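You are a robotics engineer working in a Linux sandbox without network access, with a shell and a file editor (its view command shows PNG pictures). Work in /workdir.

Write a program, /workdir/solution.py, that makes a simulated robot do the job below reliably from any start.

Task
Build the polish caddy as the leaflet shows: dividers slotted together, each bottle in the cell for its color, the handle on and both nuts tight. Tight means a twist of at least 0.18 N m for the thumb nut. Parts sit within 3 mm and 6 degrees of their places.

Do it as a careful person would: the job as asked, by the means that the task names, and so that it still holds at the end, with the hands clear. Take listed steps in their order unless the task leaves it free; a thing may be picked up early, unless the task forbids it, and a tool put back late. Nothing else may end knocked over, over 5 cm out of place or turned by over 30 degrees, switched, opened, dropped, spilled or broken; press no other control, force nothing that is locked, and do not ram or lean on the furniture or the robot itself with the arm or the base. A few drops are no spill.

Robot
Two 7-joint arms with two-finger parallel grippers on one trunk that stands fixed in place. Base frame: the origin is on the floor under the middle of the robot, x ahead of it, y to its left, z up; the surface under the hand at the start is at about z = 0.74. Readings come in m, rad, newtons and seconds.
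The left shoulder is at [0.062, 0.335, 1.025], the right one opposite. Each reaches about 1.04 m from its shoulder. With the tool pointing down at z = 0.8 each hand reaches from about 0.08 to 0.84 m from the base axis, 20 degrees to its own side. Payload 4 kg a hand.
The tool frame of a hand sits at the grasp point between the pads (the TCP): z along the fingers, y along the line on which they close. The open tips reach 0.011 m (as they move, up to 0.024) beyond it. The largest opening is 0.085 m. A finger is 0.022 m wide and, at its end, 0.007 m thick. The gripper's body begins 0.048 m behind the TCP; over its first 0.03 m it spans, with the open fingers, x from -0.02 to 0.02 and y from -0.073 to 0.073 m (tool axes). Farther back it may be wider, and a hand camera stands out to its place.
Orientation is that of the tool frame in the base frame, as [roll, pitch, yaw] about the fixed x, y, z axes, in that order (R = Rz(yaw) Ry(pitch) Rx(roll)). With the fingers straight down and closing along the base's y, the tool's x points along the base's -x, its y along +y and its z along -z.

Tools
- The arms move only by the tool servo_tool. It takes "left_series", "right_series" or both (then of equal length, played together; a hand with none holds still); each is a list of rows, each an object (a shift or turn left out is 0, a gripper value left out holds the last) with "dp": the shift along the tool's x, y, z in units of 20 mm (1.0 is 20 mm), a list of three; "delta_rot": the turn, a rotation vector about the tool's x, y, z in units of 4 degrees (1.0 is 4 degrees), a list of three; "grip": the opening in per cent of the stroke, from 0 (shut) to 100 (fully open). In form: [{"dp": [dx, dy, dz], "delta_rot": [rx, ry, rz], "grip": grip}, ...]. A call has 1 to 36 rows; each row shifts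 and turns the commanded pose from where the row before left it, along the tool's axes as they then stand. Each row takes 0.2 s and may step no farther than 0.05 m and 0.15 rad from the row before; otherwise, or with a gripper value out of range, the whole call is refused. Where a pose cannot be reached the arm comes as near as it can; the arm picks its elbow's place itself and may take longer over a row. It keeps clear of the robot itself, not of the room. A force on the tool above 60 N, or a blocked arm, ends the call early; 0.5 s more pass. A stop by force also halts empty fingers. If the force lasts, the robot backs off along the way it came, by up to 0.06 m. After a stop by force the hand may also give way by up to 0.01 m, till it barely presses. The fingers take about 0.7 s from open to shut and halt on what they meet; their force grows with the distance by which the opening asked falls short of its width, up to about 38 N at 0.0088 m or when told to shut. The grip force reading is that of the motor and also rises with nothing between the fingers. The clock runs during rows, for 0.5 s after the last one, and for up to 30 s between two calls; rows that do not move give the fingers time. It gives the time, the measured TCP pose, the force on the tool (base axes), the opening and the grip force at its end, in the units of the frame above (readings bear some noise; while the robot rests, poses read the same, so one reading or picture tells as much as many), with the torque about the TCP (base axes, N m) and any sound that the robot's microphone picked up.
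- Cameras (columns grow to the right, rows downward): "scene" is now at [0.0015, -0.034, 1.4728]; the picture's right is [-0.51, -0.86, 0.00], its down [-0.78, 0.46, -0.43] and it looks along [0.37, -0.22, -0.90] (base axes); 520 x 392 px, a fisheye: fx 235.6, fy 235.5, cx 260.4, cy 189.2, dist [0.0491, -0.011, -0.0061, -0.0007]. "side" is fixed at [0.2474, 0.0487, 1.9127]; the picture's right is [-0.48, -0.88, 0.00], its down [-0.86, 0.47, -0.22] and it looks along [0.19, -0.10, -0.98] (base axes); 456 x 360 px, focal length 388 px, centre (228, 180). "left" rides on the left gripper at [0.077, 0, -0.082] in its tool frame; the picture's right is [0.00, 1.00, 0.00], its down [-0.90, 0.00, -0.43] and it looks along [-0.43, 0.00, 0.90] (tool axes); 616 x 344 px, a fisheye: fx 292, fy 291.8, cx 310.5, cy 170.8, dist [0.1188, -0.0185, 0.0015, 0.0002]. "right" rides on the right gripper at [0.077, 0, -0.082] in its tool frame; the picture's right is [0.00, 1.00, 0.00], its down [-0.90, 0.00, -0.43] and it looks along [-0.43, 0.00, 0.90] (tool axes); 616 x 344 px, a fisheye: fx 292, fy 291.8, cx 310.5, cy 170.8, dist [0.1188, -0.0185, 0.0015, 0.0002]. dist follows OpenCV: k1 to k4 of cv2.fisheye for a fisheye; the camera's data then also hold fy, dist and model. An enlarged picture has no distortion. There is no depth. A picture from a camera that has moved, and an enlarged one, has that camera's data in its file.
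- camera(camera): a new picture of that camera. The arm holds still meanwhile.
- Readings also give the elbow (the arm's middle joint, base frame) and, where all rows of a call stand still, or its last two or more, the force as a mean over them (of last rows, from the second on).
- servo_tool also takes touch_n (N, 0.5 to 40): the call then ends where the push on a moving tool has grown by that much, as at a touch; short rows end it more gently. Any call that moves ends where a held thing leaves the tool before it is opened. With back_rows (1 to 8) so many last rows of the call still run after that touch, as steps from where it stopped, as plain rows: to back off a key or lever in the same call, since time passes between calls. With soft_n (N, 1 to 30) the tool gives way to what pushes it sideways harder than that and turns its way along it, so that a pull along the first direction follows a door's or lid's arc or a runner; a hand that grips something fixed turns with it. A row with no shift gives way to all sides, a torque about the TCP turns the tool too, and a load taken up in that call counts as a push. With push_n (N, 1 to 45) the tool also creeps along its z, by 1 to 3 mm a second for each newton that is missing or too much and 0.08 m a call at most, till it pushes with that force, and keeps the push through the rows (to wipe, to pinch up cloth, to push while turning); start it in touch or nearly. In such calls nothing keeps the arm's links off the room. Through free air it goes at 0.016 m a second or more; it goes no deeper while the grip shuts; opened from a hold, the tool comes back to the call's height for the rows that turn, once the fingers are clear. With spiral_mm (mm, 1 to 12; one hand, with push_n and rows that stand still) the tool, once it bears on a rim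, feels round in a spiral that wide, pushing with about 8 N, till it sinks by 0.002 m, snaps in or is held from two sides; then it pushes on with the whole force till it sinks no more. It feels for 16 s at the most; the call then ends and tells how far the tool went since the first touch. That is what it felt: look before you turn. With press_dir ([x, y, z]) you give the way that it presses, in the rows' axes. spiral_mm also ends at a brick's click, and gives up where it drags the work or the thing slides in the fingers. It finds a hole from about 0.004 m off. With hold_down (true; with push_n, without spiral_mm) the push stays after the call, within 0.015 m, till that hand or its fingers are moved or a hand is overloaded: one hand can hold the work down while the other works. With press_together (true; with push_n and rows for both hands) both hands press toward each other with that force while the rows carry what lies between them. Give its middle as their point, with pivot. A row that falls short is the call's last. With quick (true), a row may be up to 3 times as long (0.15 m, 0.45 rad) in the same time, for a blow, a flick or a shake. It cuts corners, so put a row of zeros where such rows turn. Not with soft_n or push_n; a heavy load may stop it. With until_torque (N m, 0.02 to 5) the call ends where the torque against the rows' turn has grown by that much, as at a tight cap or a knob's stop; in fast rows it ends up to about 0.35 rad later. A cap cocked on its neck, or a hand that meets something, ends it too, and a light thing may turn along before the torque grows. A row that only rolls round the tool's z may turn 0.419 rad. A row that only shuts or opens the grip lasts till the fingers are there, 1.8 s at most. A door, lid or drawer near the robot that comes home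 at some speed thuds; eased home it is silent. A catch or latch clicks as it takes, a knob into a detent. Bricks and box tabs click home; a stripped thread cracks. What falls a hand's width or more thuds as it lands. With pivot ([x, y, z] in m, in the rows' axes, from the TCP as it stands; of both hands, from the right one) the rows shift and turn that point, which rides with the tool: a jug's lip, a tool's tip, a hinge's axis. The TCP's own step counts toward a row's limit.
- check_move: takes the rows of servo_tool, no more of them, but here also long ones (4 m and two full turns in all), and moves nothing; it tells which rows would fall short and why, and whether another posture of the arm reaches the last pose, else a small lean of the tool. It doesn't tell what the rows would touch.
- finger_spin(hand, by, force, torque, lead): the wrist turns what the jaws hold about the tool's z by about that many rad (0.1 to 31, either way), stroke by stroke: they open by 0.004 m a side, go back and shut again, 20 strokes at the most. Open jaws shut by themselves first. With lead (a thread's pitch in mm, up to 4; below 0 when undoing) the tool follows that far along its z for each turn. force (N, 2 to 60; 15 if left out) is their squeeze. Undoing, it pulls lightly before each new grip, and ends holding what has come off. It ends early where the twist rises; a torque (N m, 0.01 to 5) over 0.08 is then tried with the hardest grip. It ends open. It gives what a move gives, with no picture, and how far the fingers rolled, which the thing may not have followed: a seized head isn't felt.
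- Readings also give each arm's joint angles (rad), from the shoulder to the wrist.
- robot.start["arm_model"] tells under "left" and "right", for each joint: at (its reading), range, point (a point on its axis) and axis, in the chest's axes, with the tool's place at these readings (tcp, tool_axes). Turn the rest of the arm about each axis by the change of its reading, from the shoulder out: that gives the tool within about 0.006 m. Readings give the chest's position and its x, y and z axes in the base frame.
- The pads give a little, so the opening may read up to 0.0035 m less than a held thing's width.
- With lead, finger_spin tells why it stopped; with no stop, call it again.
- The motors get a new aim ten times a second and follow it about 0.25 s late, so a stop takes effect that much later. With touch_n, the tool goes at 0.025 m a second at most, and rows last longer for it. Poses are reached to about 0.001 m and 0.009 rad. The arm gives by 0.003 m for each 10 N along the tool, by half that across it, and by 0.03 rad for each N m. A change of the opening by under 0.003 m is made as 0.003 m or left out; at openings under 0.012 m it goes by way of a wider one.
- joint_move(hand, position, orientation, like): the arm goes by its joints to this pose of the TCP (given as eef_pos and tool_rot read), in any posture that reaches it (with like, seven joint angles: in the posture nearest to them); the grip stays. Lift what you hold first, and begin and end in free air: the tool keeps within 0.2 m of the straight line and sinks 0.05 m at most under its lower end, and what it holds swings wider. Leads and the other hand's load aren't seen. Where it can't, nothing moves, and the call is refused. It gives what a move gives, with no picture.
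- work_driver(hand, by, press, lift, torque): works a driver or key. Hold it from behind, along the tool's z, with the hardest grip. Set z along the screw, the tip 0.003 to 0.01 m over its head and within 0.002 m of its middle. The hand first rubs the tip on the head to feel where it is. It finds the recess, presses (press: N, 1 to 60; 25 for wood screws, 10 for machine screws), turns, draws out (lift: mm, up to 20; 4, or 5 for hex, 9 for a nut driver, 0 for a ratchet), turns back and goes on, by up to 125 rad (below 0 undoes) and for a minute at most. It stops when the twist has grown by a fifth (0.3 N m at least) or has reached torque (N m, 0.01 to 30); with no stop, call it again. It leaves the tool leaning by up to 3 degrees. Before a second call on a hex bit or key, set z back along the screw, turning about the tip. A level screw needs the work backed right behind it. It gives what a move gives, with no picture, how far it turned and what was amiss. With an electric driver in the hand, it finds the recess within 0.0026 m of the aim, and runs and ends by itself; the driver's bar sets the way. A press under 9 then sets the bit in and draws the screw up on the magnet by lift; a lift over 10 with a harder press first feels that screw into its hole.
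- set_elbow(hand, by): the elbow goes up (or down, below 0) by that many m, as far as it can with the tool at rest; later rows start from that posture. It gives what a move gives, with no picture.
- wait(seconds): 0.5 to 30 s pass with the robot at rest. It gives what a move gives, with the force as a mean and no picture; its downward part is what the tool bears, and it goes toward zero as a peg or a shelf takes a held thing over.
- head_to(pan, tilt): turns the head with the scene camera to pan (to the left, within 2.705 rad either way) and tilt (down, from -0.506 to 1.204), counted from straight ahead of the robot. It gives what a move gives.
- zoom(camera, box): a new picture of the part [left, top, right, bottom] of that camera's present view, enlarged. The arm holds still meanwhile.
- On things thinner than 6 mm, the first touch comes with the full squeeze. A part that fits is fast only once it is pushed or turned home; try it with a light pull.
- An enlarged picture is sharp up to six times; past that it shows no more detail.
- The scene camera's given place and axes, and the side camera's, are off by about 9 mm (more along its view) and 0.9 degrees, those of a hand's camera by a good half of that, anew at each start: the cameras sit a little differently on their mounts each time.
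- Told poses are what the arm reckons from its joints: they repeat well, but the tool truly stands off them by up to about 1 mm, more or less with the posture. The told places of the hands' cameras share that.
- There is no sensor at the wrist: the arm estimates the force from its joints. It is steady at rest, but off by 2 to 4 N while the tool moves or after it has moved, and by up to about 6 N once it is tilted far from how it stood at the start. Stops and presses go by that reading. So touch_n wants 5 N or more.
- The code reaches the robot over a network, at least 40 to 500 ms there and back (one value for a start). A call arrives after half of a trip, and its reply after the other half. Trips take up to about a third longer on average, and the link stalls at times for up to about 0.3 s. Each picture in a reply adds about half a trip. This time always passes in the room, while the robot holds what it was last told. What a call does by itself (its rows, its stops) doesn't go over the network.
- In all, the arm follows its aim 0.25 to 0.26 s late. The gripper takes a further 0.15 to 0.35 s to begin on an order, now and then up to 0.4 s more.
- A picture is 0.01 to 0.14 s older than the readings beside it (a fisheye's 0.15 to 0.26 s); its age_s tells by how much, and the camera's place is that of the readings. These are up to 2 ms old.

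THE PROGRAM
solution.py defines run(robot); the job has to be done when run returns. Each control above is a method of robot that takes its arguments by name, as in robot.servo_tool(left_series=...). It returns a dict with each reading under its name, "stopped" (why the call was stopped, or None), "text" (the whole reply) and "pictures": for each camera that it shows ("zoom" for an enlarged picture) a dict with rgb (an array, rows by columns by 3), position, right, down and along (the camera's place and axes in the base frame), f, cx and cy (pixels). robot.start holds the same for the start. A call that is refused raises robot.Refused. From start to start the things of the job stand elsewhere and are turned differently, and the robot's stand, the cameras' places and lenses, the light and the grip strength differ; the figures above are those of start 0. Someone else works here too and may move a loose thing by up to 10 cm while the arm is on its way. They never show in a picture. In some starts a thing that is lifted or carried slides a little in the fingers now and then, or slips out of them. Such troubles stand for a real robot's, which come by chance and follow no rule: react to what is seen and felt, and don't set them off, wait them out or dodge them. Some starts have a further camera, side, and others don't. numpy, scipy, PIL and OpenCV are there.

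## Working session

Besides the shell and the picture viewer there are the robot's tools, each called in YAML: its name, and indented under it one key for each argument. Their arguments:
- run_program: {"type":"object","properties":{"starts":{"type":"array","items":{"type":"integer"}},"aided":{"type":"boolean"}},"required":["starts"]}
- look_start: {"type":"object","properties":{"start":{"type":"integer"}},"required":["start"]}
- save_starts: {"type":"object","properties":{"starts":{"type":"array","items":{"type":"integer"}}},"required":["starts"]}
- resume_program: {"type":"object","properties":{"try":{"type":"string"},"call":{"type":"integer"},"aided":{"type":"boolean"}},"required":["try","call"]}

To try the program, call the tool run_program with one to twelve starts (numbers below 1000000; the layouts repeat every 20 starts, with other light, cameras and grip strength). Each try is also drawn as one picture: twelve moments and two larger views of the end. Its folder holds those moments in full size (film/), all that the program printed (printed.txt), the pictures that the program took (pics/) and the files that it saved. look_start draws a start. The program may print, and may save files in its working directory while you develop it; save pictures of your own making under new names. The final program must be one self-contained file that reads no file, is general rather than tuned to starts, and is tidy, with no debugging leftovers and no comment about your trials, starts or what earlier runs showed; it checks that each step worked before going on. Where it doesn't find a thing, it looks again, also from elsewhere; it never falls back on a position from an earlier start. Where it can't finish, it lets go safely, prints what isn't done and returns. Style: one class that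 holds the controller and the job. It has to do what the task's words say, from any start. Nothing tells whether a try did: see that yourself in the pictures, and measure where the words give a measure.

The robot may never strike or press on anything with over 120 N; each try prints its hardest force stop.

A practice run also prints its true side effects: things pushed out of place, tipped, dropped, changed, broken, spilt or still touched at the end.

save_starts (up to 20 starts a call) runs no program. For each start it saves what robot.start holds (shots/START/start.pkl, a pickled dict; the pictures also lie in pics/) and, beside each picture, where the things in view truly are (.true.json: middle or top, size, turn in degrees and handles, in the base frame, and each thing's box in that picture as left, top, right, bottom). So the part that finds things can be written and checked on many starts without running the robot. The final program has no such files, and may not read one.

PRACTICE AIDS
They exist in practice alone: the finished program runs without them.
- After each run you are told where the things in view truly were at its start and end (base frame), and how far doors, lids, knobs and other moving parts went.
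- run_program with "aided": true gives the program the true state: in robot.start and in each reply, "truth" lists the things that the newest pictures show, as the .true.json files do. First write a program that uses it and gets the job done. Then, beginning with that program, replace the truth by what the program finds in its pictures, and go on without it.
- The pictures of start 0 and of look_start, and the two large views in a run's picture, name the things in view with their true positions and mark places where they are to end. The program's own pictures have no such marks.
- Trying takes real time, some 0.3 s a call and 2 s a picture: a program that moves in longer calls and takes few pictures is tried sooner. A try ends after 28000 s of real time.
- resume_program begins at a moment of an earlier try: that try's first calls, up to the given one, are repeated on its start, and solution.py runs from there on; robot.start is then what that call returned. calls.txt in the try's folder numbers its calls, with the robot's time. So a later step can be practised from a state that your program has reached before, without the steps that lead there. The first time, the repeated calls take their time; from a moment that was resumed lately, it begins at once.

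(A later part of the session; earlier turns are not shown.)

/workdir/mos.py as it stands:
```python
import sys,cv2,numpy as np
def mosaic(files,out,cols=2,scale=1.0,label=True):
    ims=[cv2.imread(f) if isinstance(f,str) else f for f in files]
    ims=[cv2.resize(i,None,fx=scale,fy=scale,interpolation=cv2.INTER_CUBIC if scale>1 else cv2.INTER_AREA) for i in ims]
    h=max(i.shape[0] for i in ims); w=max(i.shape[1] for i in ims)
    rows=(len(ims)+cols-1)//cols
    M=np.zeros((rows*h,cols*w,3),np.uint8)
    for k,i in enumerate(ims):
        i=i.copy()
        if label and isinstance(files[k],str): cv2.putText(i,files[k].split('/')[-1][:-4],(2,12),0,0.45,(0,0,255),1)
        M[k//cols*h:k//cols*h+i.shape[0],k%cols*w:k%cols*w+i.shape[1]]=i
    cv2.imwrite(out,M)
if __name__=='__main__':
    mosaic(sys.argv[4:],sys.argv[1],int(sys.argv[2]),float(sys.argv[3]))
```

```bash
cd /workdir && cat src/e_find.py src/f_survey.py src/g_plan.py
```

```text
    # ---- Finding things on the table ----

    def balance(self, view):
        """Notes where a picture could show the table, and its tints as under even, white light."""
        uv = np.stack(np.meshgrid(*map(np.arange, view.rgb.shape[1::-1])), 2)
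        rays = np.dstack([(uv - view.centre) / view.f, np.ones(uv.shape[:2])]) @ view.pose[:3, :3].T
        spots = view.pose[:2, 3] + rays[..., :2] * (TABLE - view.pose[2, 3]) / np.minimum(rays[..., 2:], -1e-3)
        view.ground = ((spots > (GRID_X[0] - 0.04, GRID_Y[0])) & (spots < (GRID_X[-1], GRID_Y[-1]))).all(2)
        middle = np.clip((spots - (0.55, -0.1)) / (0.35, 0.65), -1, 1)
        uv = uv[5::10, 5::10].reshape(-1, 2)
        bare = self.nearest(view, uv, self.solids(view, list(self.things.values()) + view.arms))[0] < 0
        bare &= (np.abs(middle[uv[:, 1], uv[:, 0]]) < 1).all(1)
        u, v = uv[bare if bare.sum() > 40 else slice(None)].T
        rgb = cv2.GaussianBlur(view.rgb, (0, 0), 0.8) + 1.0
        rgb *= 140 / np.median(rgb[v, u], axis=0)
        terms = np.dstack([np.ones(rgb.shape[:2]), middle, middle ** 2, middle.prod(2)])
        light, slope = np.log(rgb[v, u] / 140), np.zeros(6)
        for _ in range(6):
            weighted = terms[v, u].T / (1 + (((light.T - terms[v, u] @ slope) / 0.1) ** 2).mean(0)) ** 2
            slope = np.linalg.solve(weighted @ terms[v, u] + 3 * np.eye(6), weighted @ light.mean(1))
        view.tints = np.float32(self.tint(rgb / np.exp(np.clip(terms @ slope, -0.3, 0.3))[..., None]))

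    def likeness(self, view, stuff):
        """For each pixel, how much it looks like this material and unlike the table."""
        if not view.likenesses:
            self.balance(view)
        if stuff not in view.likenesses:
            rivals = ["table"] + ["walnut"] * (stuff in ("red", "orange", "brass"))
            own, *rivals = ((view.tints - self.tint(np.array(COLOURS[name], float))) ** 2 for name in [stuff] + rivals)
            nearer = np.min([(rival - own) @ np.array([0.12, 0.08, 0.03]) ** -2 for rival in rivals], axis=0)
            alike = np.float32(np.exp(-0.5 * own @ np.array([0.35, 0.16, 0.16]) ** -2) * (0.5 + 0.5 * np.tanh(nearer / 4)))
            view.likenesses[stuff] = cv2.morphologyEx(alike, cv2.MORPH_CLOSE, np.ones((31, 31))) if stuff == "paper" else alike
        return view.likenesses[stuff]

    def evidence(self, view, stuff, others):
        """The likeness to a material where the table could be seen in the picture, and a mask of those pixels."""
        covered = np.zeros(view.rgb.shape[:2], np.uint8)
        for solid in self.solids(view, others + view.arms):
            if solid.depth.min() > 0.01:
                cv2.fillConvexPoly(covered, cv2.convexHull(np.int32(solid.uv)), 1)
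        likeness = self.likeness(view, stuff)
        clear = np.float32(np.pad((view.ground * (1 - widen(covered, 1)))[1:-1, 1:-1], 1))
        return np.dstack([likeness * clear, clear])

    def peaks(self, views, evidence, clouds, hull, postures, free):
        """Poses on the table at which the points of each material meet its colour in the pictures."""
        pad, layers, found = 64, {}, []

        def layer(stuff, level):
            """The mean likeness in all views over the grid at one height."""
            if (stuff, level) not in layers:
                grid = np.stack(np.broadcast_arrays(GRID_X[:, None], GRID_Y, TABLE + level * CELL), 2)
                total = sum(self.sample(image, self.pixels(view, grid)[0]) for view, image in zip(views, evidence[stuff]))
                layers[stuff, level] = np.pad(total[..., 0] / np.maximum(total[..., 1], 1), pad, "edge")
            return layers[stuff, level]

        def agreement(stuff, marks):
            marks = marks[::len(marks) // 64 + 1] + (pad, pad, 0)
            return sum(layer(stuff, level)[i:i + len(GRID_X), j:j + len(GRID_Y)] for i, j, level in marks) / len(marks)

        for posture in postures:
            marks = {stuff: np.round(place(posture, points) / CELL).astype(int) for stuff, points in clouds.items()}
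            hidden = np.zeros((2 * pad, 2 * pad), np.uint8)  # the table under and behind the thing
            cv2.fillConvexPoly(hidden, cv2.convexHull(np.int32(place(posture, hull) @ [[0, 1], [1, 0], [0, 0.7]] / CELL + pad)), 1)
            around = np.pad(np.argwhere(widen(hidden, 5) > widen(hidden, 2)) - pad, ((0, 0), (0, 1)))
            scores = [np.maximum(agreement(stuff, points) - 1.5 * agreement(stuff, around), 0) for stuff, points in marks.items()]
            score = free * np.prod(scores, axis=0) ** (1 / len(scores))
            tops = np.argwhere((score >= cv2.dilate(score, np.ones((7, 7)))) & (score > 0.06))
            found += [(score[i, j], pose((GRID_X[i], GRID_Y[j], TABLE)) @ posture) for i, j in tops]
        return [frame for _, frame in sorted(found, key=lambda entry: -entry[0])[:80]]

    def contrast(self, views, evidence, clouds, hull, frame):
        """How much more the pictures show the thing's colours inside its outline than round it."""
        inside, outside = np.zeros((2, len(clouds), 2))
        for k, view in enumerate(views):
            uv, depth = self.pixels(view, place(frame, hull))
            if depth.min() > 0.03:
                gap = 7 * MM * view.f / depth.mean() * np.array([(np.cos(a), np.sin(a)) for a in np.arange(8) * np.pi / 4])
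                ring = cv2.convexHull(np.float32(uv[:, None] + gap).reshape(-1, 2))[:, 0]
                marks = np.r_[0, np.cumsum(np.linalg.norm(np.roll(ring, -1, 0) - ring, axis=1))]
                ring = np.stack([np.interp(np.linspace(0, marks[-1], 64), marks[:-1], u, period=marks[-1]) for u in ring.T], 1)
                for j, (stuff, points) in enumerate(clouds.items()):
                    inside[j] += self.sample(evidence[stuff][k], self.pixels(view, place(frame, points))[0][None])[0].mean(0)
                    outside[j] += self.sample(evidence[stuff][k], ring[None])[0].mean(0)
        return np.mean(inside[:, 0] / np.maximum(inside[:, 1], 0.8) - 2 * outside[:, 0] / np.maximum(outside[:, 1], 0.1))

    def assembly(self, thing):
        """A thing as one body with the parts that sit on it."""
        riders = [moved(part.pieces, part.offset) for part in self.parts if part.on is thing]
        return Record(pieces=sum(riders, thing.pieces), pose=thing.pose, play=play((20, 20, 0), (0, 0, 8)))

    def others(self, *things):
        return [other for other in self.things.values() if not any(other is thing or other.on is thing for thing in things)]

    def note(self, thing, frame):
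        """Notes where a thing stands, and with it the parts that sit on it."""
        thing.pose, self.things[thing.name] = frame, thing
        for part in self.parts:
            if part.on is thing:
                self.note(part, frame @ part.offset)

    def settle(self, views, thing, frame, reach):
        """The thing's assembly, fitted to the pictures from this pose on; it slides and turns on the table only."""
        level = flat(frame)
        trial = self.assembly(thing)
        trial.pieces, trial.pose = moved(trial.pieces, np.linalg.inv(level) @ frame), level
        self.fit([Record(**vars(view)) for view in views], [trial], self.others(thing), np.geomspace(reach, 1.5 * MM, 5))
        trial.pose = trial.pose @ np.linalg.inv(level) @ frame
        return trial

    def locate(self, views, thing):
        """Searches the table for a thing, upright or fallen; tells whether it is there."""
        return any(self.scan(views, thing, postures) for postures in (thing.postures, thing.fallen) if postures)

    def scan(self, views, thing, postures):
        """Notes a thing where it fits the pictures best in one of these postures; tells whether it does anywhere."""
        others, pieces = self.others(thing), self.assembly(thing).pieces
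        clouds = {stuff: cloud([part for part in pieces if part.stuff == stuff], CELL) for stuff in {part.stuff for part in pieces}}
        clouds = {stuff: points[place(postures[0], points)[:, 2] < 0.08] for stuff, points in clouds.items()}
        clouds = {stuff: np.random.default_rng(0).permutation(points)[:200] for stuff, points in clouds.items()
                  if len(points) > 0.15 * sum(map(len, clouds.values()))}
        hull, evidence = corners(pieces), {stuff: [self.evidence(view, stuff, others) for view in views] for stuff in clouds}
        contrast = partial(self.contrast, views, evidence, clouds, hull)
        frames = self.peaks(views, evidence, clouds, hull, postures, relief(others, GRID_X, GRID_Y) < MM)
        tried, merit, best = [], 0.1, None
        for frame in sorted(frames, key=contrast, reverse=True)[:8]:
            frame = climb(contrast, frame, np.abs(hull).max())
            if merit < 0.3 and all(np.abs(place(frame - other, hull)).max() > 0.008 for other in tried):
                tried.append(frame)
                trial = self.settle(views, thing, frame, 14 * MM)
                colour = max(contrast(trial.pose), 0.2 * (trial.seen > 600))  # a long outline speaks for itself
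                if (value := colour * trial.match * min(trial.seen / 40, 1)) > merit and trial.match > 0.45:
                    merit, best = value, trial
        if best:
            self.note(thing, best.pose)
        return best is not None

    def confirm(self, views, thing, reach, least):
        """Tells whether a thing still stands about where it was, and notes its place anew."""
        trial = self.settle(views, thing, thing.pose, reach)
        if there := trial.seen > 20 and trial.match > least:
            self.note(thing, trial.pose)
        return there

    # ---- Getting to know the table ----

    def visit(self, hand, point, side, tilt, distance):
        """Takes a hand to a vantage, kept above everything."""
        tool = self.vantage(hand, point, side, tilt, distance)
        room = self.headroom(self.skyline(), place(tool, hand_cloud(STROKE)))
        self.travel(hand, self.within_reach(hand, lifted(tool, max(0.01 - room, 0))))

    def portrait(self, name, thing, margin=0.02):
        return self.look(name, place(thing.pose, corners(self.assembly(thing).pieces)), margin)

    def overview(self):
        """Pictures of the whole table, with both hands out of the way."""
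        for hand in HANDS:
            self.rest(hand)
        return ([self.look("scene", (0.54, y, TABLE), 0.36) for y in (0.28, -0.1, -0.48)]
                + [self.look(hand, (0.56, y, TABLE), 0.45) for hand, y in zip(HANDS, (0.05, -0.15))])

    def search(self, views, thing):
        """Finds a thing in these pictures, or else in further ones from over the table."""
        if self.locate(views, thing):
            return
        self.things = {other.name: other for other in self.others(thing)}
        for hand, x, y in (("right", 0.42, -0.5), ("right", 0.68, -0.3), ("right", 0.42, -0.15),
                           ("left", 0.42, 0.2), ("left", 0.68, 0.05)):
            point = np.array([x, y, TABLE])
            self.visit(hand, point, bearing(point - self.shoulders[hand]) + 100 * DEG * np.sign(y), 20 * DEG, 0.42)
            view = self.look(hand, point, 0.3)
            self.rest(hand)
            if self.locate([view], thing):
                return
        raise RuntimeError(f"the {thing.name} is not to be found")

    def calibrate(self):
        """Finds how the cameras sit on their mounts, from pictures of the base; gives those pictures."""
        views, mounts = [], {name: Record(pose=pose(), play=play(6, 0.6)) for name in HANDS}
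        middle = place(self.base.pose, (0, 0, 0.02))
        for hand in HANDS:
            for side, tilt, distance in ((-80, 25, 0.27), (0, 40, 0.34), (80, 25, 0.36)):
                self.visit(hand, middle, bearing(middle - self.shoulders[hand]) + side * DEG, tilt * DEG, distance)
                views.append(self.portrait(hand, self.base, 0.03))
            self.rest(hand)
            views.append(self.portrait(hand, self.base, 0.03))
        scene, in_scene, base = self.portrait("scene", self.base, 0.04), self.assembly(self.base), self.assembly(self.base)
        scene.play = play(9, 0.9)
        self.fit([scene], [in_scene], [], np.geomspace(14 * MM, MM, 7))
        if in_scene.match < 0.5:
            return None
        self.locate(views[1::4] + views[2::4], self.base)
        base.pose = max((self.base.pose @ turn for turn in spins(2)), key=lambda frame: frame[:3, 0] @ in_scene.pose[:3, 0])
        for view in views:
            view.mount, view.play = mounts[view.name], play(0.5, 0.09)
        self.fit(views, [base], [], np.array([16, 10, 6, 3, 1.5, 0.8]) * MM, mounts.values())
        if min(self.settle([view], self.base, base.pose, 1.5 * MM).match for view in views) < 0.4:
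            return None
        self.note(self.base, base.pose)
        scene.pose = base.pose @ np.linalg.inv(in_scene.pose) @ scene.pose
        self.mounts["scene"] = np.linalg.inv(camera_pose(self.lenses["scene"])) @ scene.pose
        for hand in HANDS:
            self.mounts[hand] = self.mounts[hand] @ mounts[hand].pose
        return views + [scene]

    def lettering(self, view, frame):
        """How much fine print a picture shows on the base's front, if the base stands so; None without a clear sight."""
        face = place(frame, np.stack(np.broadcast_arrays(np.arange(-24, 24, 0.5), -47.5, np.arange(3.5, 11, 0.5)[:, None]), 2) * MM)
        uv, depth = self.pixels(view, face)
        sight = view.pose[:3, 3] - face.mean((0, 1))
        if -frame[:3, 1] @ sight / (sight @ sight) * view.f * MM < 0.5 or (uv < 0).any() or (uv > view.rgb.shape[1::-1]).any():
            return None
        if (self.nearest(view, uv.reshape(-1, 2), self.solids(view, self.others(self.base) + view.arms))[1] < depth.ravel()).mean() > 0.02:
            return None
        level = np.log(self.sample(view.rgb, uv).mean(2) + 12)
        return (level - gaussian_filter1d(level, 5, axis=1))[:, 16:-16].std(0).mean()

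    def face_front(self, views):
        """Turns the base's frame so that its FRONT print is at -y."""
        frames = [self.base.pose @ turn for turn in spins(2)]
        for hand, side in ((None, 0), ("left", 130), ("right", -130), ("left", 45), ("right", -45)):
            if hand:
                self.visit(hand, self.base.pose[:3, 3], side * DEG, 45 * DEG, 0.3)
                views = [self.portrait(hand, self.base)]
                self.rest(hand)
            marks = [[mark for view in views if (mark := self.lettering(view, frame)) is not None] for frame in frames]
            votes = [np.median(seen) - 0.06 if seen else 0 for seen in marks]
            if abs(votes[0] - votes[1]) > 0.025:
                self.note(self.base, frames[np.argmax(votes)])
                self.base.postures = spins(30, np.pi, bearing(self.base.pose[:3, 0]) - np.pi / 2)
                return
        raise RuntimeError("the front of the base cannot be made out")

    def survey(self):
        for hand in HANDS:
            self.rest(hand)
        self.call("head_to", pan=-0.15, tilt=1.0)
        self.call("wait", seconds=0.5)
        self.lenses["scene"] = self.call("camera", camera="scene")["pictures"]["scene"]
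        for _ in range(3):
            views = self.overview()[:3]
            for thing in (self.leaflet, self.base):
                self.search(views, thing)
            if portraits := self.calibrate():
                break
        else:
            raise RuntimeError("the cameras do not agree on where the base is")
        views = self.overview()
        loose = sorted((part for part in self.parts if not part.on), key=lambda part: part.name == "white bottle")
        for thing in [self.leaflet, self.strip, self.rack] + loose:
            self.search(views, thing)
        self.face_front(portraits)
        racks = [self.portrait(name, self.rack) for name in ("scene", "left")]
        same, turned = (self.settle(racks, self.rack, self.rack.pose @ turn, 4 * MM) for turn in spins(2))
        self.note(self.rack, (turned if turned.match > same.match + 0.08 else same).pose)
        self.rack.postures = spins(30, np.pi, bearing(self.rack.pose[:3, 0]) - np.pi / 2)
        first, second = self.parts[-2:]
        if (first.pose - second.pose)[:3, 3] @ self.base.pose[:3, 0] < 0:
            first.pose, second.pose = second.pose, first.pose

    def refresh(self, wanted):
        """Looks whether anything has been moved; the wanted thing has to be found."""
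        views = self.overview()
        carried = [grip.part for grip in self.held.values()]
        standing = [thing for thing in self.others(self.leaflet, *carried) if not thing.on]
        for thing in [thing for thing in standing if not self.confirm(views, thing, 5 * MM, 0.45)]:
            if thing is wanted or thing is self.base:
                self.search(views, thing)
            else:
                self.locate(views, thing)

    # ---- Choosing hands and grasps ----

    def opening(self, part):
        """How wide the fingers come for a part."""
        return part.width + 8 * MM if part.on is self.base else part.opening

    def effort(self, hand, tool, maps, width):
        """How awkward a tool pose is; infinite where the hand cannot get."""
        lean, twist = np.linalg.norm(attitude(tool)[1]), abs(self.twist(hand, tool))
        if lean > 56 * DEG or twist > 165 * DEG or not (self.reaches(hand, tool) and self.reaches(hand, lifted(tool, 0.1))):
            return np.inf
        points = place(tool, hand_cloud(round(width, 3)))
        room = max((margin for margin, heights in zip(MARGINS, maps) if self.headroom(heights, points) > 0), default=0)
        stretch = np.linalg.norm(self.outward(hand, tool)) / (UPPER_ARM + FOREARM)
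        return (lean / 0.4) ** 2 + (twist / 2.2) ** 4 + 3 * stretch ** 20 + 16 / room if room else np.inf

    def options(self, part, frame, maps, width, sweep=(pose(),)):
        """For each hand and grasp, the least effort to be at a part in this pose, and the symmetry that gives it."""
        found = {}
        for hand in HANDS:
            for k, hold in enumerate(part.grasps):
                efforts = [max(self.effort(hand, frame @ turn @ swept @ hold, maps, width) for swept in sweep)
                           for turn in part.symmetries]
                found[hand, k] = min(efforts), part.symmetries[np.argmin(efforts)]
        return found

    @staticmethod
    def pair(part, takes, puts):
        """The hand and grasp that suit both ends of a carry best."""
        key = min(takes, key=lambda key: takes[key][0] + puts[key][0])
        return Record(hand=key[0], grasp=part.grasps[key[1]], effort=takes[key][0] + puts[key][0],
                      take=takes[key][1], put=puts[key][1], stop=None)

    def free_spots(self, part, maps):
        """Upright poses for a part on the bare table, nearest to it first."""
        room = int(np.abs(corners(part.pieces)[:, :2]).max() / MM) + 45
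        taken = widen(maps[0][::5, ::5], room // 5)
        spots = [(x, y, TABLE) for x in np.arange(0.34, 0.7, 0.04) for y in np.arange(-0.5, 0.35, 0.04)
                 if not taken[int((x - MAP_X[0]) / MM / 5), int((y - MAP_Y[0]) / MM / 5)]]
        return [pose(spot) for spot in sorted(spots, key=lambda spot: np.linalg.norm(spot - part.pose[:3, 3]))]

    def plan(self, part):
        """How to carry a part to its place; or to a stop on the table, where no one grasp will do."""
        maps = self.terrain(part, MARGINS)
        takes = {(hand, k): (0, pose()) for hand, grip in self.held.items() for k, hold in enumerate(part.grasps) if hold is grip.grasp}
        takes = takes or self.options(part, part.pose, maps, self.opening(part))
        puts = self.options(part, self.base.pose @ part.goal, maps, part.width + 8 * MM, part.sweep)
        best = self.pair(part, takes, puts)
        if best.effort > 30 and part.kind in ("bottle", "nut"):
            spots = self.free_spots(part, maps)
            for spot in spots[::len(spots) // 20 + 1]:
                stops = self.options(part, spot, maps, part.opening)
                plan = self.pair(part, takes, stops)
                plan.stop, plan.effort = spot, plan.effort + self.pair(part, stops, puts).effort + 10
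                best = min(best, plan, key=lambda plan: plan.effort)
        if best.effort == np.inf:
            raise RuntimeError(f"no hand can take the {part.name} to its place")
        return best
```

```bash
cd /workdir && cat src/h_job.py src/z_run.py dev.py mk.sh lg.sh
```

```text
    # ---- Carrying parts ----

    def feels(self, hand, part):
        """Tells whether the fingers stand as far apart as this part is wide."""
        return abs(self.state[hand + "_width"] - part.width) < min(0.5 * part.width, 3.5 * MM)

    def lose(self, hand):
        """A part has left the fingers; if it was over its old seat or its new one, it is first looked for there."""
        grip = self.held.pop(hand)
        for carrier, offset in ((grip.carrier, grip.part.offset), (self.base, grip.part.goal)):
            if carrier and np.linalg.norm((carrier.pose @ offset - grip.part.pose)[:2, 3]) < 0.015:
                self.attach(grip.part, carrier, offset)

    def attach(self, part, carrier, offset):
        part.on, part.offset = carrier, offset
        self.note(part, carrier.pose @ offset)

    def withdraw(self, hand):
        """Opens the fingers a little and rises clear."""
        self.held.pop(hand, None)
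        self.grip(hand, self.state[hand + "_width"] + 9 * MM)
        self.move(hand, self.within_reach(hand, lifted(self.tool(hand), 0.06)), 0.012)

    def lower(self, hand, goal):
        """Goes down to a pose until something is felt; gives the height that is left."""
        for _ in range(3):
            before, load = self.tool(hand)[2, 3], hand in self.held
            if (self.move(hand, goal, 0.005, touch_n=7) or before - self.tool(hand)[2, 3] < 1.5 * MM
                    or load != (hand in self.held)):
                break
        return self.tool(hand)[2, 3] - goal[2, 3]

    def approach(self, part, plan):
        """Brings the open fingers round a part, looking at it on the way down; tells whether they got there."""
        hand, carrier, planned = plan.hand, part.on or part, part.pose

        def tool(height):
            return lifted(part.pose @ plan.take @ plan.grasp, height)

        self.grip(hand, self.opening(part))
        if not self.travel(hand, tool(0.08)):
            return False
        for height, reach in ((0.04, 10 * MM), (0, 4 * MM)):
            view = self.portrait(hand, carrier, 0.03)
            view.play = play(0.5, 0.05)
            found = self.confirm([view], carrier, reach, 0.35) or self.locate([view], carrier)
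            if not found or np.abs(part.pose - planned)[:3, 3].max() > 0.012:
                return False
            if self.lower(hand, tool(height)) > 2 * MM:
                self.move(hand, lifted(self.tool(hand), 0.05))
                return False
        return True

    def pick(self, part, plan):
        """Takes a part and lifts it; tells whether the hand has it."""
        hand, carrier = plan.hand, part.on
        if not self.approach(part, plan):
            return False
        self.grip(hand, 0)
        if not self.feels(hand, part):
            part.on, part.missed = None if part.missed else carrier, True
            self.withdraw(hand)
            return False
        part.on, part.missed = None, False
        self.held[hand] = Record(part=part, grasp=plan.grasp, hold=np.linalg.inv(plan.grasp), carrier=carrier,
                                 origin=part.pose @ plan.take)
        self.move(hand, lifted(self.tool(hand), 0.03), 0.006)
        return hand in self.held

    def watch(self, hand, part):
        """Pictures of a part and its place on the base from all three cameras; this hand's sets the frame."""
        hull = corners(part.pieces)
        points = np.vstack([place(part.pose, hull), place(self.base.pose @ part.goal, hull)])
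        views = [self.look(name, points, 0.045 if name == hand else 0.07) for name in sorted(self.mounts, key=hand.__eq__)]
        views[-1].play = play(0.05, 0.01)
        return views

    def gauge(self, hand, part, reach):
        """Fits a part and the base to new pictures; gives the base's pose as this hand sees it."""
        views = self.watch(hand, part)
        base = Record(pieces=self.base.pieces, pose=self.base.pose, play=play((5, 5, 1), (0.2, 0.2, 2)))
        pivot, give = (self.tool(hand) @ pose((0, 0, 0.013)), part.give) if hand in self.held else (part.pose, play((2, 2, 4), 2))
        offset = np.linalg.inv(pivot) @ part.pose
        body = Record(pieces=moved(part.pieces, offset), pose=pivot, play=give)
        self.fit(views, [base, body], [thing for thing in self.others(part) if thing is not self.base],
                 np.geomspace(reach, 0.8 * MM, 5))
        if base.match < 0.4 or body.match < 0.3 or body.seen < 15:
            return None
        self.note(self.base, flat(base.pose))
        part.pose = body.pose @ offset
        if hand in self.held:
            self.held[hand].hold = np.linalg.inv(self.tool(hand)) @ part.pose
        return base.pose

    def insert(self, hand, part, goal, aim):
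        """Lines the held part up over its goal on the base and lets it down; tells whether it went in."""
        def tool(height):
            return lifted(base @ goal, height) @ np.linalg.inv(grip.hold) @ pose(aim)

        def ease(height, slack):
            """Down in short steps, each of which takes out what the last one missed."""
            for step in (5 * MM,) + (2.5 * MM, 0) * 4:
                if self.lower(hand, tool(height + step)) > 1.5 * MM or hand not in self.held:
                    return False
                if np.abs(between(tool(height), self.tool(hand))[:2]).max() < slack and not step:
                    break
            return True

        grip = self.held[hand]
        for height, reach, slack in ((0.009, 12 * MM, np.inf), (0.0015, 3 * MM, 0.5 * part.clearance)):
            if (base := self.gauge(hand, part, reach)) is None or hand not in self.held or not ease(part.depth + height, slack):
                return False
        if part.kind == "divider":  # one that catches with an end turns in the fingers, which is not felt
            self.lower(hand, tool(part.depth - 4 * MM))
            if (base := self.gauge(hand, part, 3 * MM)) is None or hand not in self.held:
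                return False
            miss = between(base @ goal, part.pose)
            if np.abs(miss[3:]).max() > 1.2 * DEG or miss[2] > part.depth - 2 * MM:
                return False
        height = part.landing - 5 * MM + self.lower(hand, tool(part.landing - 5 * MM))
        if part.kind == "nut" and height > part.depth - 2 * MM:  # the stud's tip tells how high it is in the fingers
            grip.hold = np.linalg.inv(self.tool(hand)) @ lifted(part.pose, part.depth - height)
        return hand in self.held and height < part.landing + 4 * MM

    def seat(self, part, plan):
        """Takes the held part to its place on the base; tells whether it got there."""
        hand, goal = plan.hand, part.goal @ plan.put
        for _ in range(3):
            hover = lifted(self.base.pose @ goal, part.depth + 0.04) @ np.linalg.inv(self.held[hand].hold)
            if np.linalg.norm((hover - self.tool(hand))[:2, 3]) > 0.02:
                there = self.travel(hand, hover)
            else:
                there = self.move(hand, lifted(self.tool(hand), hover[2, 3] - self.tool(hand)[2, 3]), 0.01)
            aim = np.r_[next(plan.aims), 0] * part.clearance - (0.2 * MM, 0, 0)
            if there and hand in self.held and self.insert(hand, part, goal, aim):
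                del self.held[hand]
                self.attach(part, self.base, lifted(part.goal, part.landing))
                part.threaded = part.kind == "nut"
            if not (there and hand in self.held):
                break
        return part.on is self.base

    def sits(self, hand, part):
        """Looks whether a part is in its place, and notes where it is."""
        base = self.gauge(hand, part, 5 * MM)
        if base is None:
            part.on = part.on if part.threaded else None
            return False
        offset = np.linalg.inv(base) @ part.pose
        self.attach(part, self.base, part.offset if part.threaded else offset)
        miss = between(part.goal, offset)
        return np.hypot(*miss[:2]) < 3.5 * MM and miss[2] < 3 * MM and offset[2, 2] > np.cos(3 * DEG)

    def set_down(self, hand, frame):
        """Stands the held part on the table or its carrier."""
        grip = self.held[hand]
        if self.travel(hand, lifted(frame, 0.03) @ np.linalg.inv(grip.hold)) and hand in self.held:
            self.lower(hand, lifted(frame, -0.006) @ np.linalg.inv(grip.hold))
            self.withdraw(hand)
            self.note(grip.part, frame)

    # ---- Tightening a nut ----

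    def screw(self, part, plan):
        """Runs the nut between the fingers down its stud stroke by stroke; tells whether it ends tight.

        When the nut stops, the pads ride up on its knurl, which shows in their opening. The twist
        is then read against the arm's reading with the fingers open.
        """
        def nut(turn=0.0):
            return self.base.pose @ part.offset @ plan.put @ pose(turn=(0, 0, turn))

        def arc(start, end):
            turns = np.linspace(start, end, int(abs(end - start) / 0.135) + 2)
            return [lifted(nut(turn) @ hold, lead * (turn - first)) for turn in turns]

        def stroke(ends):
            """Gives the angle at which it ended, and the twist if the pads rode up."""
            widths, torques = [self.grip(hand, 0)], []
            for start, end in zip([first, *ends], ends):
                origin, *path = arc(start, end)
                if not (self.feels(hand, part) and self.follow(hand, path, origin=origin)):
                    return None, None
                widths.append(self.state[hand + "_width"])
                torques.append(self.state[hand + "_ft_torque"][2])
                if stuck := len(ends) > 1 and widths[-1] - min(widths) > 0.45 * MM:
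                    break
            self.grip(hand, loose)
            return end, max(torques) - self.state[hand + "_ft_torque"][2] if stuck else None

        def room(way):
            turns = way * np.arange(0, 61, 5) * DEG
            free = takewhile(lambda turn: self.effort(hand, nut(turn) @ plan.grasp, maps, loose) < np.inf, turns)
            return way * max([20 * DEG, *np.abs(list(free))])

        hand, maps = plan.hand, self.terrain(part, MARGINS[1:2])
        lead, loose, twists = THREAD / (2 * np.pi), part.width + 8 * MM, []
        hold, first, last = np.linalg.inv(nut()) @ self.tool(hand), room(1), room(-1)
        for count in range(int((part.landing + 3 * MM) / lead / min(first - last, 60 * DEG))):
            height = (part.offset - part.goal)[2, 3]
            near = height < 1.6 * MM
            if not self.follow(hand, arc(wrap(attitude(self.tool(hand))[0] - attitude(nut() @ hold)[0]), first)[1:]):
                return False
            end, twist = stroke(np.arange(first, max(last, first - 60 * DEG), -5 * DEG) - 5 * DEG if near else [last])
            if end is None:
                return False
            hold = plan.grasp
            self.attach(part, self.base, lifted(part.goal, max(height - lead * (first - end), 0)))
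            if (near or count % 5 == 0) and not self.confirm(self.watch(hand, part), self.base, 12 * MM, 0.35):
                return False
            twists += [] if twist is None else [twist]
            if len(twists) >= 2 and max(twists) > TIGHT:
                return True
        return False

    # ---- The job ----

    def install(self, part):
        aims = cycle(AIMS)
        for _ in range(8):
            self.refresh(part.on or part)
            plan = self.plan(part)
            plan.aims = aims
            if part.threaded:  # lifting it would lift the base
                plan.take = plan.put
                there = self.approach(part, plan)
            elif plan.hand not in self.held and not self.pick(part, plan):
                there = False
            elif plan.stop is None:
                there = self.seat(part, plan)
            else:
                there = self.set_down(plan.hand, plan.stop @ plan.put)
            if there:
                fast = part.threaded and self.screw(part, plan) or part.kind != "nut"
                self.withdraw(plan.hand)
                part.done = self.sits(plan.hand, part) and fast
            if part.done:
                return
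        raise RuntimeError(f"the {part.name} does not go into its place")

    def build(self):
        try:
            self.survey()
            for part in self.parts:
                self.install(part)
        except (RuntimeError, self.robot.Refused) as trouble:
            print(f"Stopped: {trouble}.")
        for hand in HANDS:
            if hand in self.held:
                self.set_down(hand, self.held[hand].origin)
            self.rest(hand)
        left = [part.name for part in self.parts if not part.done]
        print(f"Not done: {', '.join(left)}." if left else "The caddy is built.")


def run(robot):
    CaddyBuilder(robot).build()

import pickle, time, traceback
LOG=open('log.txt','a'); np.set_printoptions(precision=2,suppress=True,linewidth=220)
def log(*a): print(*a,file=LOG,flush=True)
def mm(v): v=np.array(v,float); return np.r_[v[:3]/MM,v[3:]/DEG].round(2)
def tilt(f): return np.degrees(np.arccos(min(f[2,2],1)))
def where(f): return f'({f[0,3]*1e3:.1f},{f[1,3]*1e3:.1f},{(f[2,3]-TABLE)*1e3:.1f},{bearing(f[:3,0])/DEG:.1f})'
class Dev(CaddyBuilder):
    known=[]; surveyed=False; n=0; calls=0; last=None; pics=0
    def call(self,control,**a):
        r=super().call(control,**a); self.calls+=1
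        h='left' if 'left_series' in a else 'right'
        if r.get('stopped') or r.get('sound') or 'until_torque' in a:
            log(f'     #{self.calls} t{r["time_s"]:.0f} {h} z{(r[h+"_eef_pos"][2]-TABLE)*1e3:.1f} hd{attitude(self.tool(h))[0]/DEG:.0f} w{r[h+"_width"]*1e3:.1f} F{r[h+"_ft_force"]} T{r[h+"_ft_torque"]}',str(r.get('stopped'))[:150],r.get('sound') or '')
        for t in r.get('truth') or []:
            x=np.array(t['centre'])
            if not any(n==t['name'] and np.abs(x-y).max()<0.004 for n,y in self.known) and not any(np.linalg.norm(self.tool(h)[:3,3]-x)<0.11 for h in self.held):
                self.known.append((t['name'],x))
                if self.surveyed: log('   TRUTH',self.calls,t['name'],t['centre'],t['yaw'],t['tilt'])
        if control=='joint_move': log('   joint_move',a['hand'])
        return r
    def shot(self,tag,views,things,raw=False):
        ims=[]
        for v in views:
            im=np.ascontiguousarray(v.rgb[:,:,::-1]).copy()
            for t in things:
                for p in t.pieces:
                    uv,d=self.pixels(v,place(t.pose,p.points))
                    if d.min()>0.01 and np.abs(uv).max()<5e3: cv2.polylines(im,[np.round(cv2.convexHull(uv.astype(np.float32))*16).astype(np.int32)],True,(0,255,0),1,cv2.LINE_AA,4)
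            ims.append(cv2.resize(im,(520,520),interpolation=cv2.INTER_AREA))
        self.n+=1; cv2.imwrite(f'{self.n:03d}_{tag}.jpg',np.hstack(ims)); return self.n
    def fit(self,views,things,scenery,reaches,mounts=()):
        before=[Record(**{k:x for k,x in vars(v).items() if k not in('tints','likenesses','ground')}) for v in views],[Record(**vars(t)) for t in things],[Record(pieces=t.pieces,pose=t.pose,name=t.name) for t in scenery],reaches
        r=super().fit(views,things,scenery,reaches,mounts); self.last=views,things,before; return r
    def dump(self,n): pickle.dump(self.last[2],open(f'{n:03d}.pkl','wb'))
    def gauge(self,hand,part,reach):
        p0=part.pose; r=super().gauge(hand,part,reach); views,(base,body),before=self.last
        n=self.shot('gauge_'+part.name.replace(' ','_'),views,[base,body]); self.dump(n)
        g=min((base.pose@part.goal@s for s in part.symmetries),key=lambda f:-f[:3,0]@part.pose[:3,0])
        log(f'  [{n}] #{self.calls} gauge {"ok" if r is not None else "FAIL"} base {base.match:.2f}/{base.seen:.0f} {mm(between(before[1][0].pose,base.pose))[[0,1,2,5]]} body {body.match:.2f}/{body.seen:.0f} {mm(between(before[1][1].pose,body.pose))} rel {mm(between(g,part.pose))}')
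        return r
    def confirm(self,views,thing,reach,least):
        p0=thing.pose; r=super().confirm(views,thing,reach,least); t=self.last[1][0]
        if len(views)<4 or not r:
            n=self.shot('confirm_'+thing.name.replace(' ','_'),self.last[0],[t]); self.dump(n)
            log(f'  [{n}] #{self.calls} confirm {thing.name} {r} {t.match:.2f}/{t.seen:.0f} moved {mm(between(p0,thing.pose))[[0,1,5]]}')
        return r
    def locate(self,views,thing):
        r=super().locate(views,thing); log('  locate',thing.name,r,where(thing.pose)+f' tilt {tilt(thing.pose):.0f}' if r else ''); return r
    def calibrate(self):
        m=dict(self.mounts); r=super().calibrate(); log('calibrate',r is not None,where(self.base.pose),*[mm(between(m[k],self.mounts[k])) for k in m]); return r
    def lettering(self,view,frame):
        r=super().lettering(view,frame)
        if r is not None: log(f'  lettering {view.name} {bearing(frame[:3,0])/DEG:.0f} {r:.3f}')
        return r
    def survey(self):
        super().survey(); self.surveyed=True; self.save(); log('SURVEY',self.state['time_s'],where(self.base.pose),where(self.rack.pose))
    def overview(self):
        self.views=super().overview(); return self.views
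    def refresh(self,wanted):
        super().refresh(wanted); self.shot('over',self.views,list(self.things.values()))
    def plan(self,part):
        p=super().plan(part); log(f'PLAN #{self.calls} t{self.state["time_s"]:.0f} {part.name} at {where(part.pose)} {p.hand} lean {np.linalg.norm(attitude(p.grasp)[1])/DEG:.0f} effort {p.effort:.1f}','' if p.stop is None else 'stop '+where(p.stop)); return p
    def pick(self,part,plan):
        r=super().pick(part,plan); log(f'  #{self.calls} pick',r,self.state[plan.hand+'_width']); return r
    def travel(self,hand,goal):
        r=super().travel(hand,goal); e=mm(between(goal,self.tool(hand)))
        if not r or np.abs(e[:3]).max()>3 or np.abs(e[3:]).max()>1.5: log('  TRAVEL',hand,r,e,np.degrees(self.state[hand+'_joint angles']).round())
        return r
    def lower(self,hand,goal):
        r=super().lower(hand,goal)
        if hand in self.held and VERBOSE: log('      lower',mm(between(goal,self.tool(hand))))
        return r
    def insert(self,hand,part,goal,aim):
        r=super().insert(hand,part,goal,aim); log(f'  #{self.calls} insert',r,f'height {(part.pose-self.base.pose@goal)[2,3]*1e3:.1f}'); return r
    def sits(self,hand,part):
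        r=super().sits(hand,part); log('  sits',r); return r
    trace=None
    def screw(self,part,plan):
        self.trace=[]; self.nut=part; r=super().screw(part,plan); self.trace=None; log('  screw',r); return r
    def follow(self,hand,*a,**k):
        r=super().follow(hand,*a,**k)
        if self.trace is not None: self.trace.append((self.state[hand+'_width'],self.state[hand+'_ft_torque'][2],self.state[hand+'_gripper_force']))
        return r
    def grip(self,hand,width):
        r=super().grip(hand,width)
        if self.trace is not None:
            if width==0: self.trace=[(r,0,0)]
            elif len(self.trace)>2:
                T=np.array(self.trace); log(f'   stroke counted {(self.nut.offset-self.nut.goal)[2,3]*1e3:.2f} grip {T[-1,2]:.0f} w',''.join(str(int(round((w-T[:,0].min())/0.0003))) for w in T[:,0]),f'twist {T[1:,1].max()-self.state[hand+"_ft_torque"][2]:.2f}')
        return r
    def lose(self,hand):
        p=self.held[hand].part; at=where(p.pose); super().lose(hand); log(f'  #{self.calls} LOST',p.name,at,p.on and p.on.name); self.save()
    def save(self):
        keep={k:v for k,v in vars(self).items() if k in('base','rack','strip','leaflet','parts','things','mounts','shoulders','senses','calls')}
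        keep['lenses']={k:{**v,'rgb':np.zeros((v['rgb'].shape[0],v['rgb'].shape[1],0),np.uint8)} for k,v in self.lenses.items()}
        pickle.dump(keep,open(f'state_{self.calls}.pkl','wb'))
    def rest(self,hand):
        q=np.degrees(self.state[hand+'_joint angles']).round(); n=self.calls; super().rest(hand)
        if self.calls>n and abs(q[2])>25: log('   rest',hand,q,np.degrees(self.state[hand+'_joint angles']).round())
VERBOSE=True
def run(robot):
    c=Dev(robot); t0=time.time()
    try: c.build()
    except Exception: log(traceback.format_exc()); print(traceback.format_exc()[-400:])
    log('END',c.state['time_s'],c.calls,time.time()-t0,[p.name for p in c.parts if not p.done])
#!/bin/bash
cd /workdir
if [ "$1" = final ]; then cat src/[a-z]_*.py > solution.py; else cat src/[a-y]_*.py dev.py $1 > solution.py; fi
python3 -m pyflakes solution.py 2>/dev/null; python3 -c "import solution"; wc -l solution.py
#!/bin/bash
# lg.sh RUN : condensed log
grep -v "  lower\|locate.*True" runs/$1/log.txt | sed -E 's/stopped in row ([0-9]+) \([a-z]+ hand\): the force on the tool changed.*/touch r\1/; s/ +/ /g; s/\[ /[/g' | cut -c1-${2:-190}
```

```bash
cd /workdir && ./lg.sh 025_start13 200 | tail -42; echo ======; ./lg.sh 025_start26 200 | tail -28; echo =====; ./lg.sh 025_start29 200 | tail -22; ls runs/025_start26 | grep -v jpg | grep -v '^[0-9]*.pkl'
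```

```text
 [3] #57 confirm rack True 0.50/218 moved [0.06 -0.04 0.09]
 #60 pick True 0.003
 [4] #67 gauge ok base 0.87/1067 [0.67 -0.9 -0.21 0.16] body 0.96/257 [0.28 0.83 -0.64 0.05 0.58 0.13] rel [1.04 -1.92 65.45 0.08 -0.91 -0.44]
 [5] #74 gauge ok base 0.88/1111 [-0.11 0.2 0.15 -0.05] body 0.94/318 [-0.6 0.08 -0.59 -0.15 -0.49 -0.04] rel [-1.36 -0.12 33.3 -0.18 0.54 0.06]
 [6] #88 gauge ok base 0.87/1132 [0.14 0.05 -0.08 0.08] body 0.90/315 [0.29 -0.02 -0.07 -0.11 0.16 0.05] rel [-0.1 -0.2 19.88 0.06 0.13 0.04]
 #89 t158 left z57.2 hd-91 w3.0 F[-0.9, -1.9, 0.4] T[0.25, -0.01, 0.15] touch r5
 #90 t159 left z57.2 hd-91 w3.0 F[-1.2, -2.3, 0.9] T[0.28, -0.05, 0.14] touch r2
 #90 insert True height 1.5
 TRUTH 91 long divider [0.55, -0.027, 0.773] 89.0 0
 [7] #96 gauge ok base 0.87/1269 [0.1 -0.22 -0.13 -0.07] body 0.77/417 [0.73 0.15 1.45 1.39 -0.48 0.29] rel [0.64 0.37 1.57 1.39 -0.42 0.36]
 sits True
PLAN #105 t176 short divider 1 at (535.8,246.3,8.0,-104.0) left lean 0 effort 5.0 
 [9] #109 confirm rack True 0.78/313 moved [-0.57 0.82 -0.06]
 [10] #112 confirm rack True 0.74/292 moved [-1.46 -0.14 0.03]
 #115 pick True 0.003
 [11] #122 gauge ok base 0.88/1247 [-0.19 -1.11 0.04 0.14] body 0.58/180 [-0.61 0.34 0.56 -0.39 -2.8 0.22] rel [-3.25 -0.73 63.67 -0.51 2.5 -0.52]
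 [12] #129 gauge ok base 0.88/1198 [-0.12 0.27 0.15 0.04] body 0.68/175 [0.74 0.53 -0.38 0.07 -0.09 -0.06] rel [0.07 0.1 33.2 0.22 0.01 -0.07]
 #139 t223 left z82.1 hd-1 w3.0 F[0.4, -0.1, -1.2] T[0.05, -0.03, 0.11] touch r2
 [13] #143 gauge ok base 0.88/1109 [-0.18 -0.13 0.18 -0.02] body 0.68/178 [0.08 0.2 0.09 0.2 -0.03 0.15] rel [-0.44 -0.16 24.77 -0.1 0.08 -0.21]
 #143 insert False height 24.9
 [14] #148 gauge ok base 0.82/1332 [0.17 -0.27 0.14 -0.03] body 0.72/179 [-0.45 -0.17 -0.04 -0.22 -0.02 0.04] rel [-1. -0.48 63.79 -0.28 0.09 -0.23]
 [15] #155 gauge ok base 0.88/1198 [0.09 0.19 0.36 0.03] body 0.72/176 [0.4 0.15 -0.17 -0.2 0.01 0. ] rel [-0.16 -0.92 33.01 -0.53 0.1 -0.28]
 [16] #169 gauge ok base 0.89/1137 [-0.06 -0.09 0.52 0.03] body 0.72/173 [0.01 -0.02 0.02 0.28 0.01 0.09] rel [-0.14 -0.11 24.8 0.15 0.13 -0.36]
 #169 insert False height 25.2
 [17] #174 gauge ok base 0.82/1343 [-0.21 -0.12 0.12 -0. ] body 0.74/186 [-0.47 -0.11 0.14 -0.28 -0.08 -0. ] rel [-1.39 0.03 59.03 0.03 -0.25 -0.36]
 [18] #181 gauge ok base 0.88/1226 [0.02 0.19 0.55 -0.03] body 0.74/179 [0.51 0.13 -0.31 -0.05 0.06 -0.02] rel [0.07 -0.07 32.91 -0.05 0.23 0.14]
 #189 t267 left z82.2 hd-1 w3.0 F[0.3, -1.1, 1.8] T[0.07, 0.21, 0.14] touch r1
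 [19] #193 gauge ok base 0.88/1116 [0.19 -0.07 0.16 -0.01] body 0.69/170 [0.02 -0.08 0.4 0.3 -0.07 0.01] rel [-0.42 0.6 24.7 0.22 0.29 0.21]
 #193 insert False height 24.8
PLAN #201 t280 short divider 1 at (402.1,482.2,339.6,99.8) left lean 0 effort 3.4 
 #201 LOST short divider 1 (618.0,26.7,163.2,15.1) None
 #202 t291 left z206.5 hd16 w0.0 F[-1.0, -0.5, 1.2] T[-0.05, -0.1, 0.04] stopped in row 22 (left hand): the held thing left the tool; the commanded pose is now the measured one 
 TRUTH 202 short divider [0.543, 0.018, 0.792] 46.0 78
 TRAVEL left False [71.86 -115.34 -81.02 -5.51 -0.27 -16.73] [24. 43. -8. 62. 3. 69. -46.]
 [21] #211 confirm short divider 1 False 0.11/165 moved [-0. 0. -0.]
 locate short divider 1 False 
 locate short divider 1 False 
 locate short divider 1 False 
 locate short divider 1 False 
 locate short divider 1 False 
 locate short divider 1 False 
END 355.6 231 506.6106367111206 ['short divider 1', 'short divider 2', 'short divider 3', 'short divider 4', 'pink bottle', 'purple bottle', 'blue bottle', 'white bottle', 'black bottle', 'red bottle'
======
 [94] #725 gauge ok base 0.73/617 [0.02 0.35 -0.48 -0.1 ] body 0.45/185 [-1.2 0.23 0.64 0.31 0.93 0. ] rel [-0.91 0.06 47.15 0.13 -0.8 0.21]
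 #729 t1046 left z91.4 hd-47 w16.5 F[-0.9, -0.3, -0.3] T[0.0, -0.28, 0.11] touch r9
 #730 t1047 left z91.4 hd-47 w16.5 F[-1.1, -0.6, 0.1] T[-0.02, -0.24, 0.26] touch r2
 #730 insert True height 1.6
 TRUTH 731 gel polish bottle [0.647, 0.022, 0.792] 94.0 0
 [95] #736 gauge ok base 0.71/729 [-0.46 -0.2 -0.02 -0.1 ] body 0.63/195 [1.11 -0.89 0.93 -0.89 -0.3 0.01] rel [1.64 -0.56 0.77 -0.82 -0.19 0.11]
 sits True
PLAN #744 t1062 handle at (749.8,2.8,8.0,92.9) right lean 20 effort 5.1 
 [97] #748 confirm handle's stand True 0.80/323 moved [-1.45 2.52 -0.29]
 [98] #751 confirm handle's stand True 0.78/376 moved [0.17 -0.64 -0.07]
 #754 pick True 0.0168
 [99] #761 gauge ok base 0.83/690 [-0.86 2.05 -0.35 -0.1 ] body 0.78/868 [0.92 -0.58 15.38 2.55 -0.03 -0. ] rel [1.25 -0.28 42.77 2.67 0.05 0.24]
 [100] #768 gauge ok base 0.88/625 [0.19 -0.19 0.14 -0.02] body 0.81/834 [0.11 0.19 2.09 0.48 -0.58 0.05] rel [-0.36 -0.35 24.12 0.42 0.34 -0.23]
 #772 t1106 right z176.3 hd88 w16.8 F[-0.3, -3.9, 0.1] T[0.36, 0.15, -0.02] touch r3
 #772 LOST handle (624.7,-59.4,27.6,88.3) base
 #773 t1107 right z176.2 hd89 w0.0 F[-0.5, -1.3, 0.5] T[0.17, -0.21, 0.26] touch r3
 #773 insert False height 0.0
 [101] #779 gauge FAIL base 0.84/740 [-0.61 0.39 -0.44 0.04] body 0.11/729 [0.86 0.19 -0.58 0.68 1.16 -0.35] rel [0.63 -0.37 0.44 -0.09 0.07 -0.04]
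 sits False
 [102] #787 confirm handle False 0.13/662 moved [-0. 0. 0.]
 locate handle False 
 rest right [-11. 12. 26. 93. 0. 76. -88.] [-33. 20. 21. 76. -30. 105. -50.]
 locate handle False 
 locate handle False 
 locate handle False 
 locate handle False 
 locate handle False 
END 1177.0 807 1393.4119138717651 ['handle', 'nut 1', 'nut 2']
=====
 [48] #414 gauge ok base 0.73/952 [-0.08 -1.78 -0.3 -0.15] body 0.73/210 [-0. 0.18 -0.58 -0.28 -0.13 0. ] rel [0.79 -1.32 78.47 -0.31 0.31 -0.04]
 [49] #421 gauge ok base 0.73/983 [-0.16 0.04 -0.08 0.06] body 0.78/216 [-0.19 -0.06 0.33 0.34 0.83 0. ] rel [0.92 0.39 46.3 0.09 -1.22 0.01]
 #425 t641 right z90.7 hd32 w16.4 F[1.5, -0.4, 1.5] T[-0.27, 0.03, 0.11] touch r9
 #426 t643 right z90.8 hd32 w16.4 F[1.6, 0.0, 2.1] T[-0.25, 0.13, 0.1] touch r2
 #426 insert True height 0.1
 TRUTH 427 gel polish bottle [0.487, -0.085, 0.792] 3.0 0
 [50] #432 gauge ok base 0.73/1086 [0.14 -0.03 -0.33 0.06] body 0.58/242 [0.04 -0.23 0.68 1.1 -0.06 0.03] rel [-0.12 -0.11 0.77 1.06 -0.22 -0.03]
 sits True
 rest right [12. 37. -30. 89. 21. 59. -15.] [-50. 21. -5. 76. -23. 100. -57.]
PLAN #441 t659 purple bottle at (375.6,-268.5,-0.0,-32.3) right lean 0 effort 2.7 
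 [52] #445 confirm purple bottle True 0.60/191 moved [-1.47 -0.07 -0.35]
 [53] #448 confirm purple bottle True 0.57/192 moved [-0.36 -0.51 -1.7 ]
 #450 LOST purple bottle (374.4,-268.0,30.5,10.7) None
 #451 t686 right z107.5 hd11 w0.0 F[-1.3, -0.6, -1.1] T[0.02, -0.16, 0.27] stopped in row 6 (right hand): the held thing left the tool; the commanded pose is now the measured one 
 TRUTH 451 gel polish bottle [0.388, -0.21, 0.757] -28.0 90
 #451 pick False 0.0
 #452 t687 right z125.7 hd11 w0.0 F[0.8, -2.3, 1.3] T[0.25, 0.16, 0.12] stopped in row 1 (right hand): the held thing left the tool; the commanded pose is now the measured one 
 TRUTH 452 gel polish bottle [0.363, -0.196, 0.757] 152.0 90
 TRAVEL right False [-82.23 80.36 334.5 -28.67 19.44 -109.81] [-11. 20. -28. 124. 15. 38. -16.]
 rest right [-10. 23. -26. 126. 17. 35. -18.] [-50. 20. -4. 76. -23. 100. -57.]
 [54] #461 confirm purple bottle False 0.02/165 moved [0. 0. -0.]
END 696.5 461 929.4816074371338 ['purple bottle', 'blue bottle', 'white bottle', 'black bottle', 'red bottle', 'orange bottle', 'yellow bottle', 'green bottle', 'teal bottle', 'handle', 'nut 1', 'nut 
calls.txt
film
film.png
log.txt
pics
printed.txt
solution.py
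state_45.pkl
state_772.pkl
```

```bash
cd /workdir && ls runs/025_start26/*.jpg | tail -5; ls runs/025_start26/film runs/025_start13/film; python3 mos.py /tmp/a.png 1 1 runs/025_start26/099_*.jpg runs/025_start26/101_*.jpg
```

```text
runs/025_start26/098_confirm_handle's_stand.jpg
runs/025_start26/099_gauge_handle.jpg
runs/025_start26/100_gauge_handle.jpg
runs/025_start26/101_gauge_handle.jpg
runs/025_start26/102_confirm_handle.jpg
runs/025_start13/film:
00_0s.png
01_22s.png
02_46s.png
03_69s.png
04_104s.png
05_126s.png
06_149s.png
07_176s.png
08_210s.png
09_260s.png
10_313s.png
11_356s.png

runs/025_start26/film:
00_0s.png
01_44s.png
02_83s.png
03_138s.png
04_197s.png
05_284s.png
06_396s.png
07_549s.png
08_752s.png
09_879s.png
10_1027s.png
11_1177s.png
```

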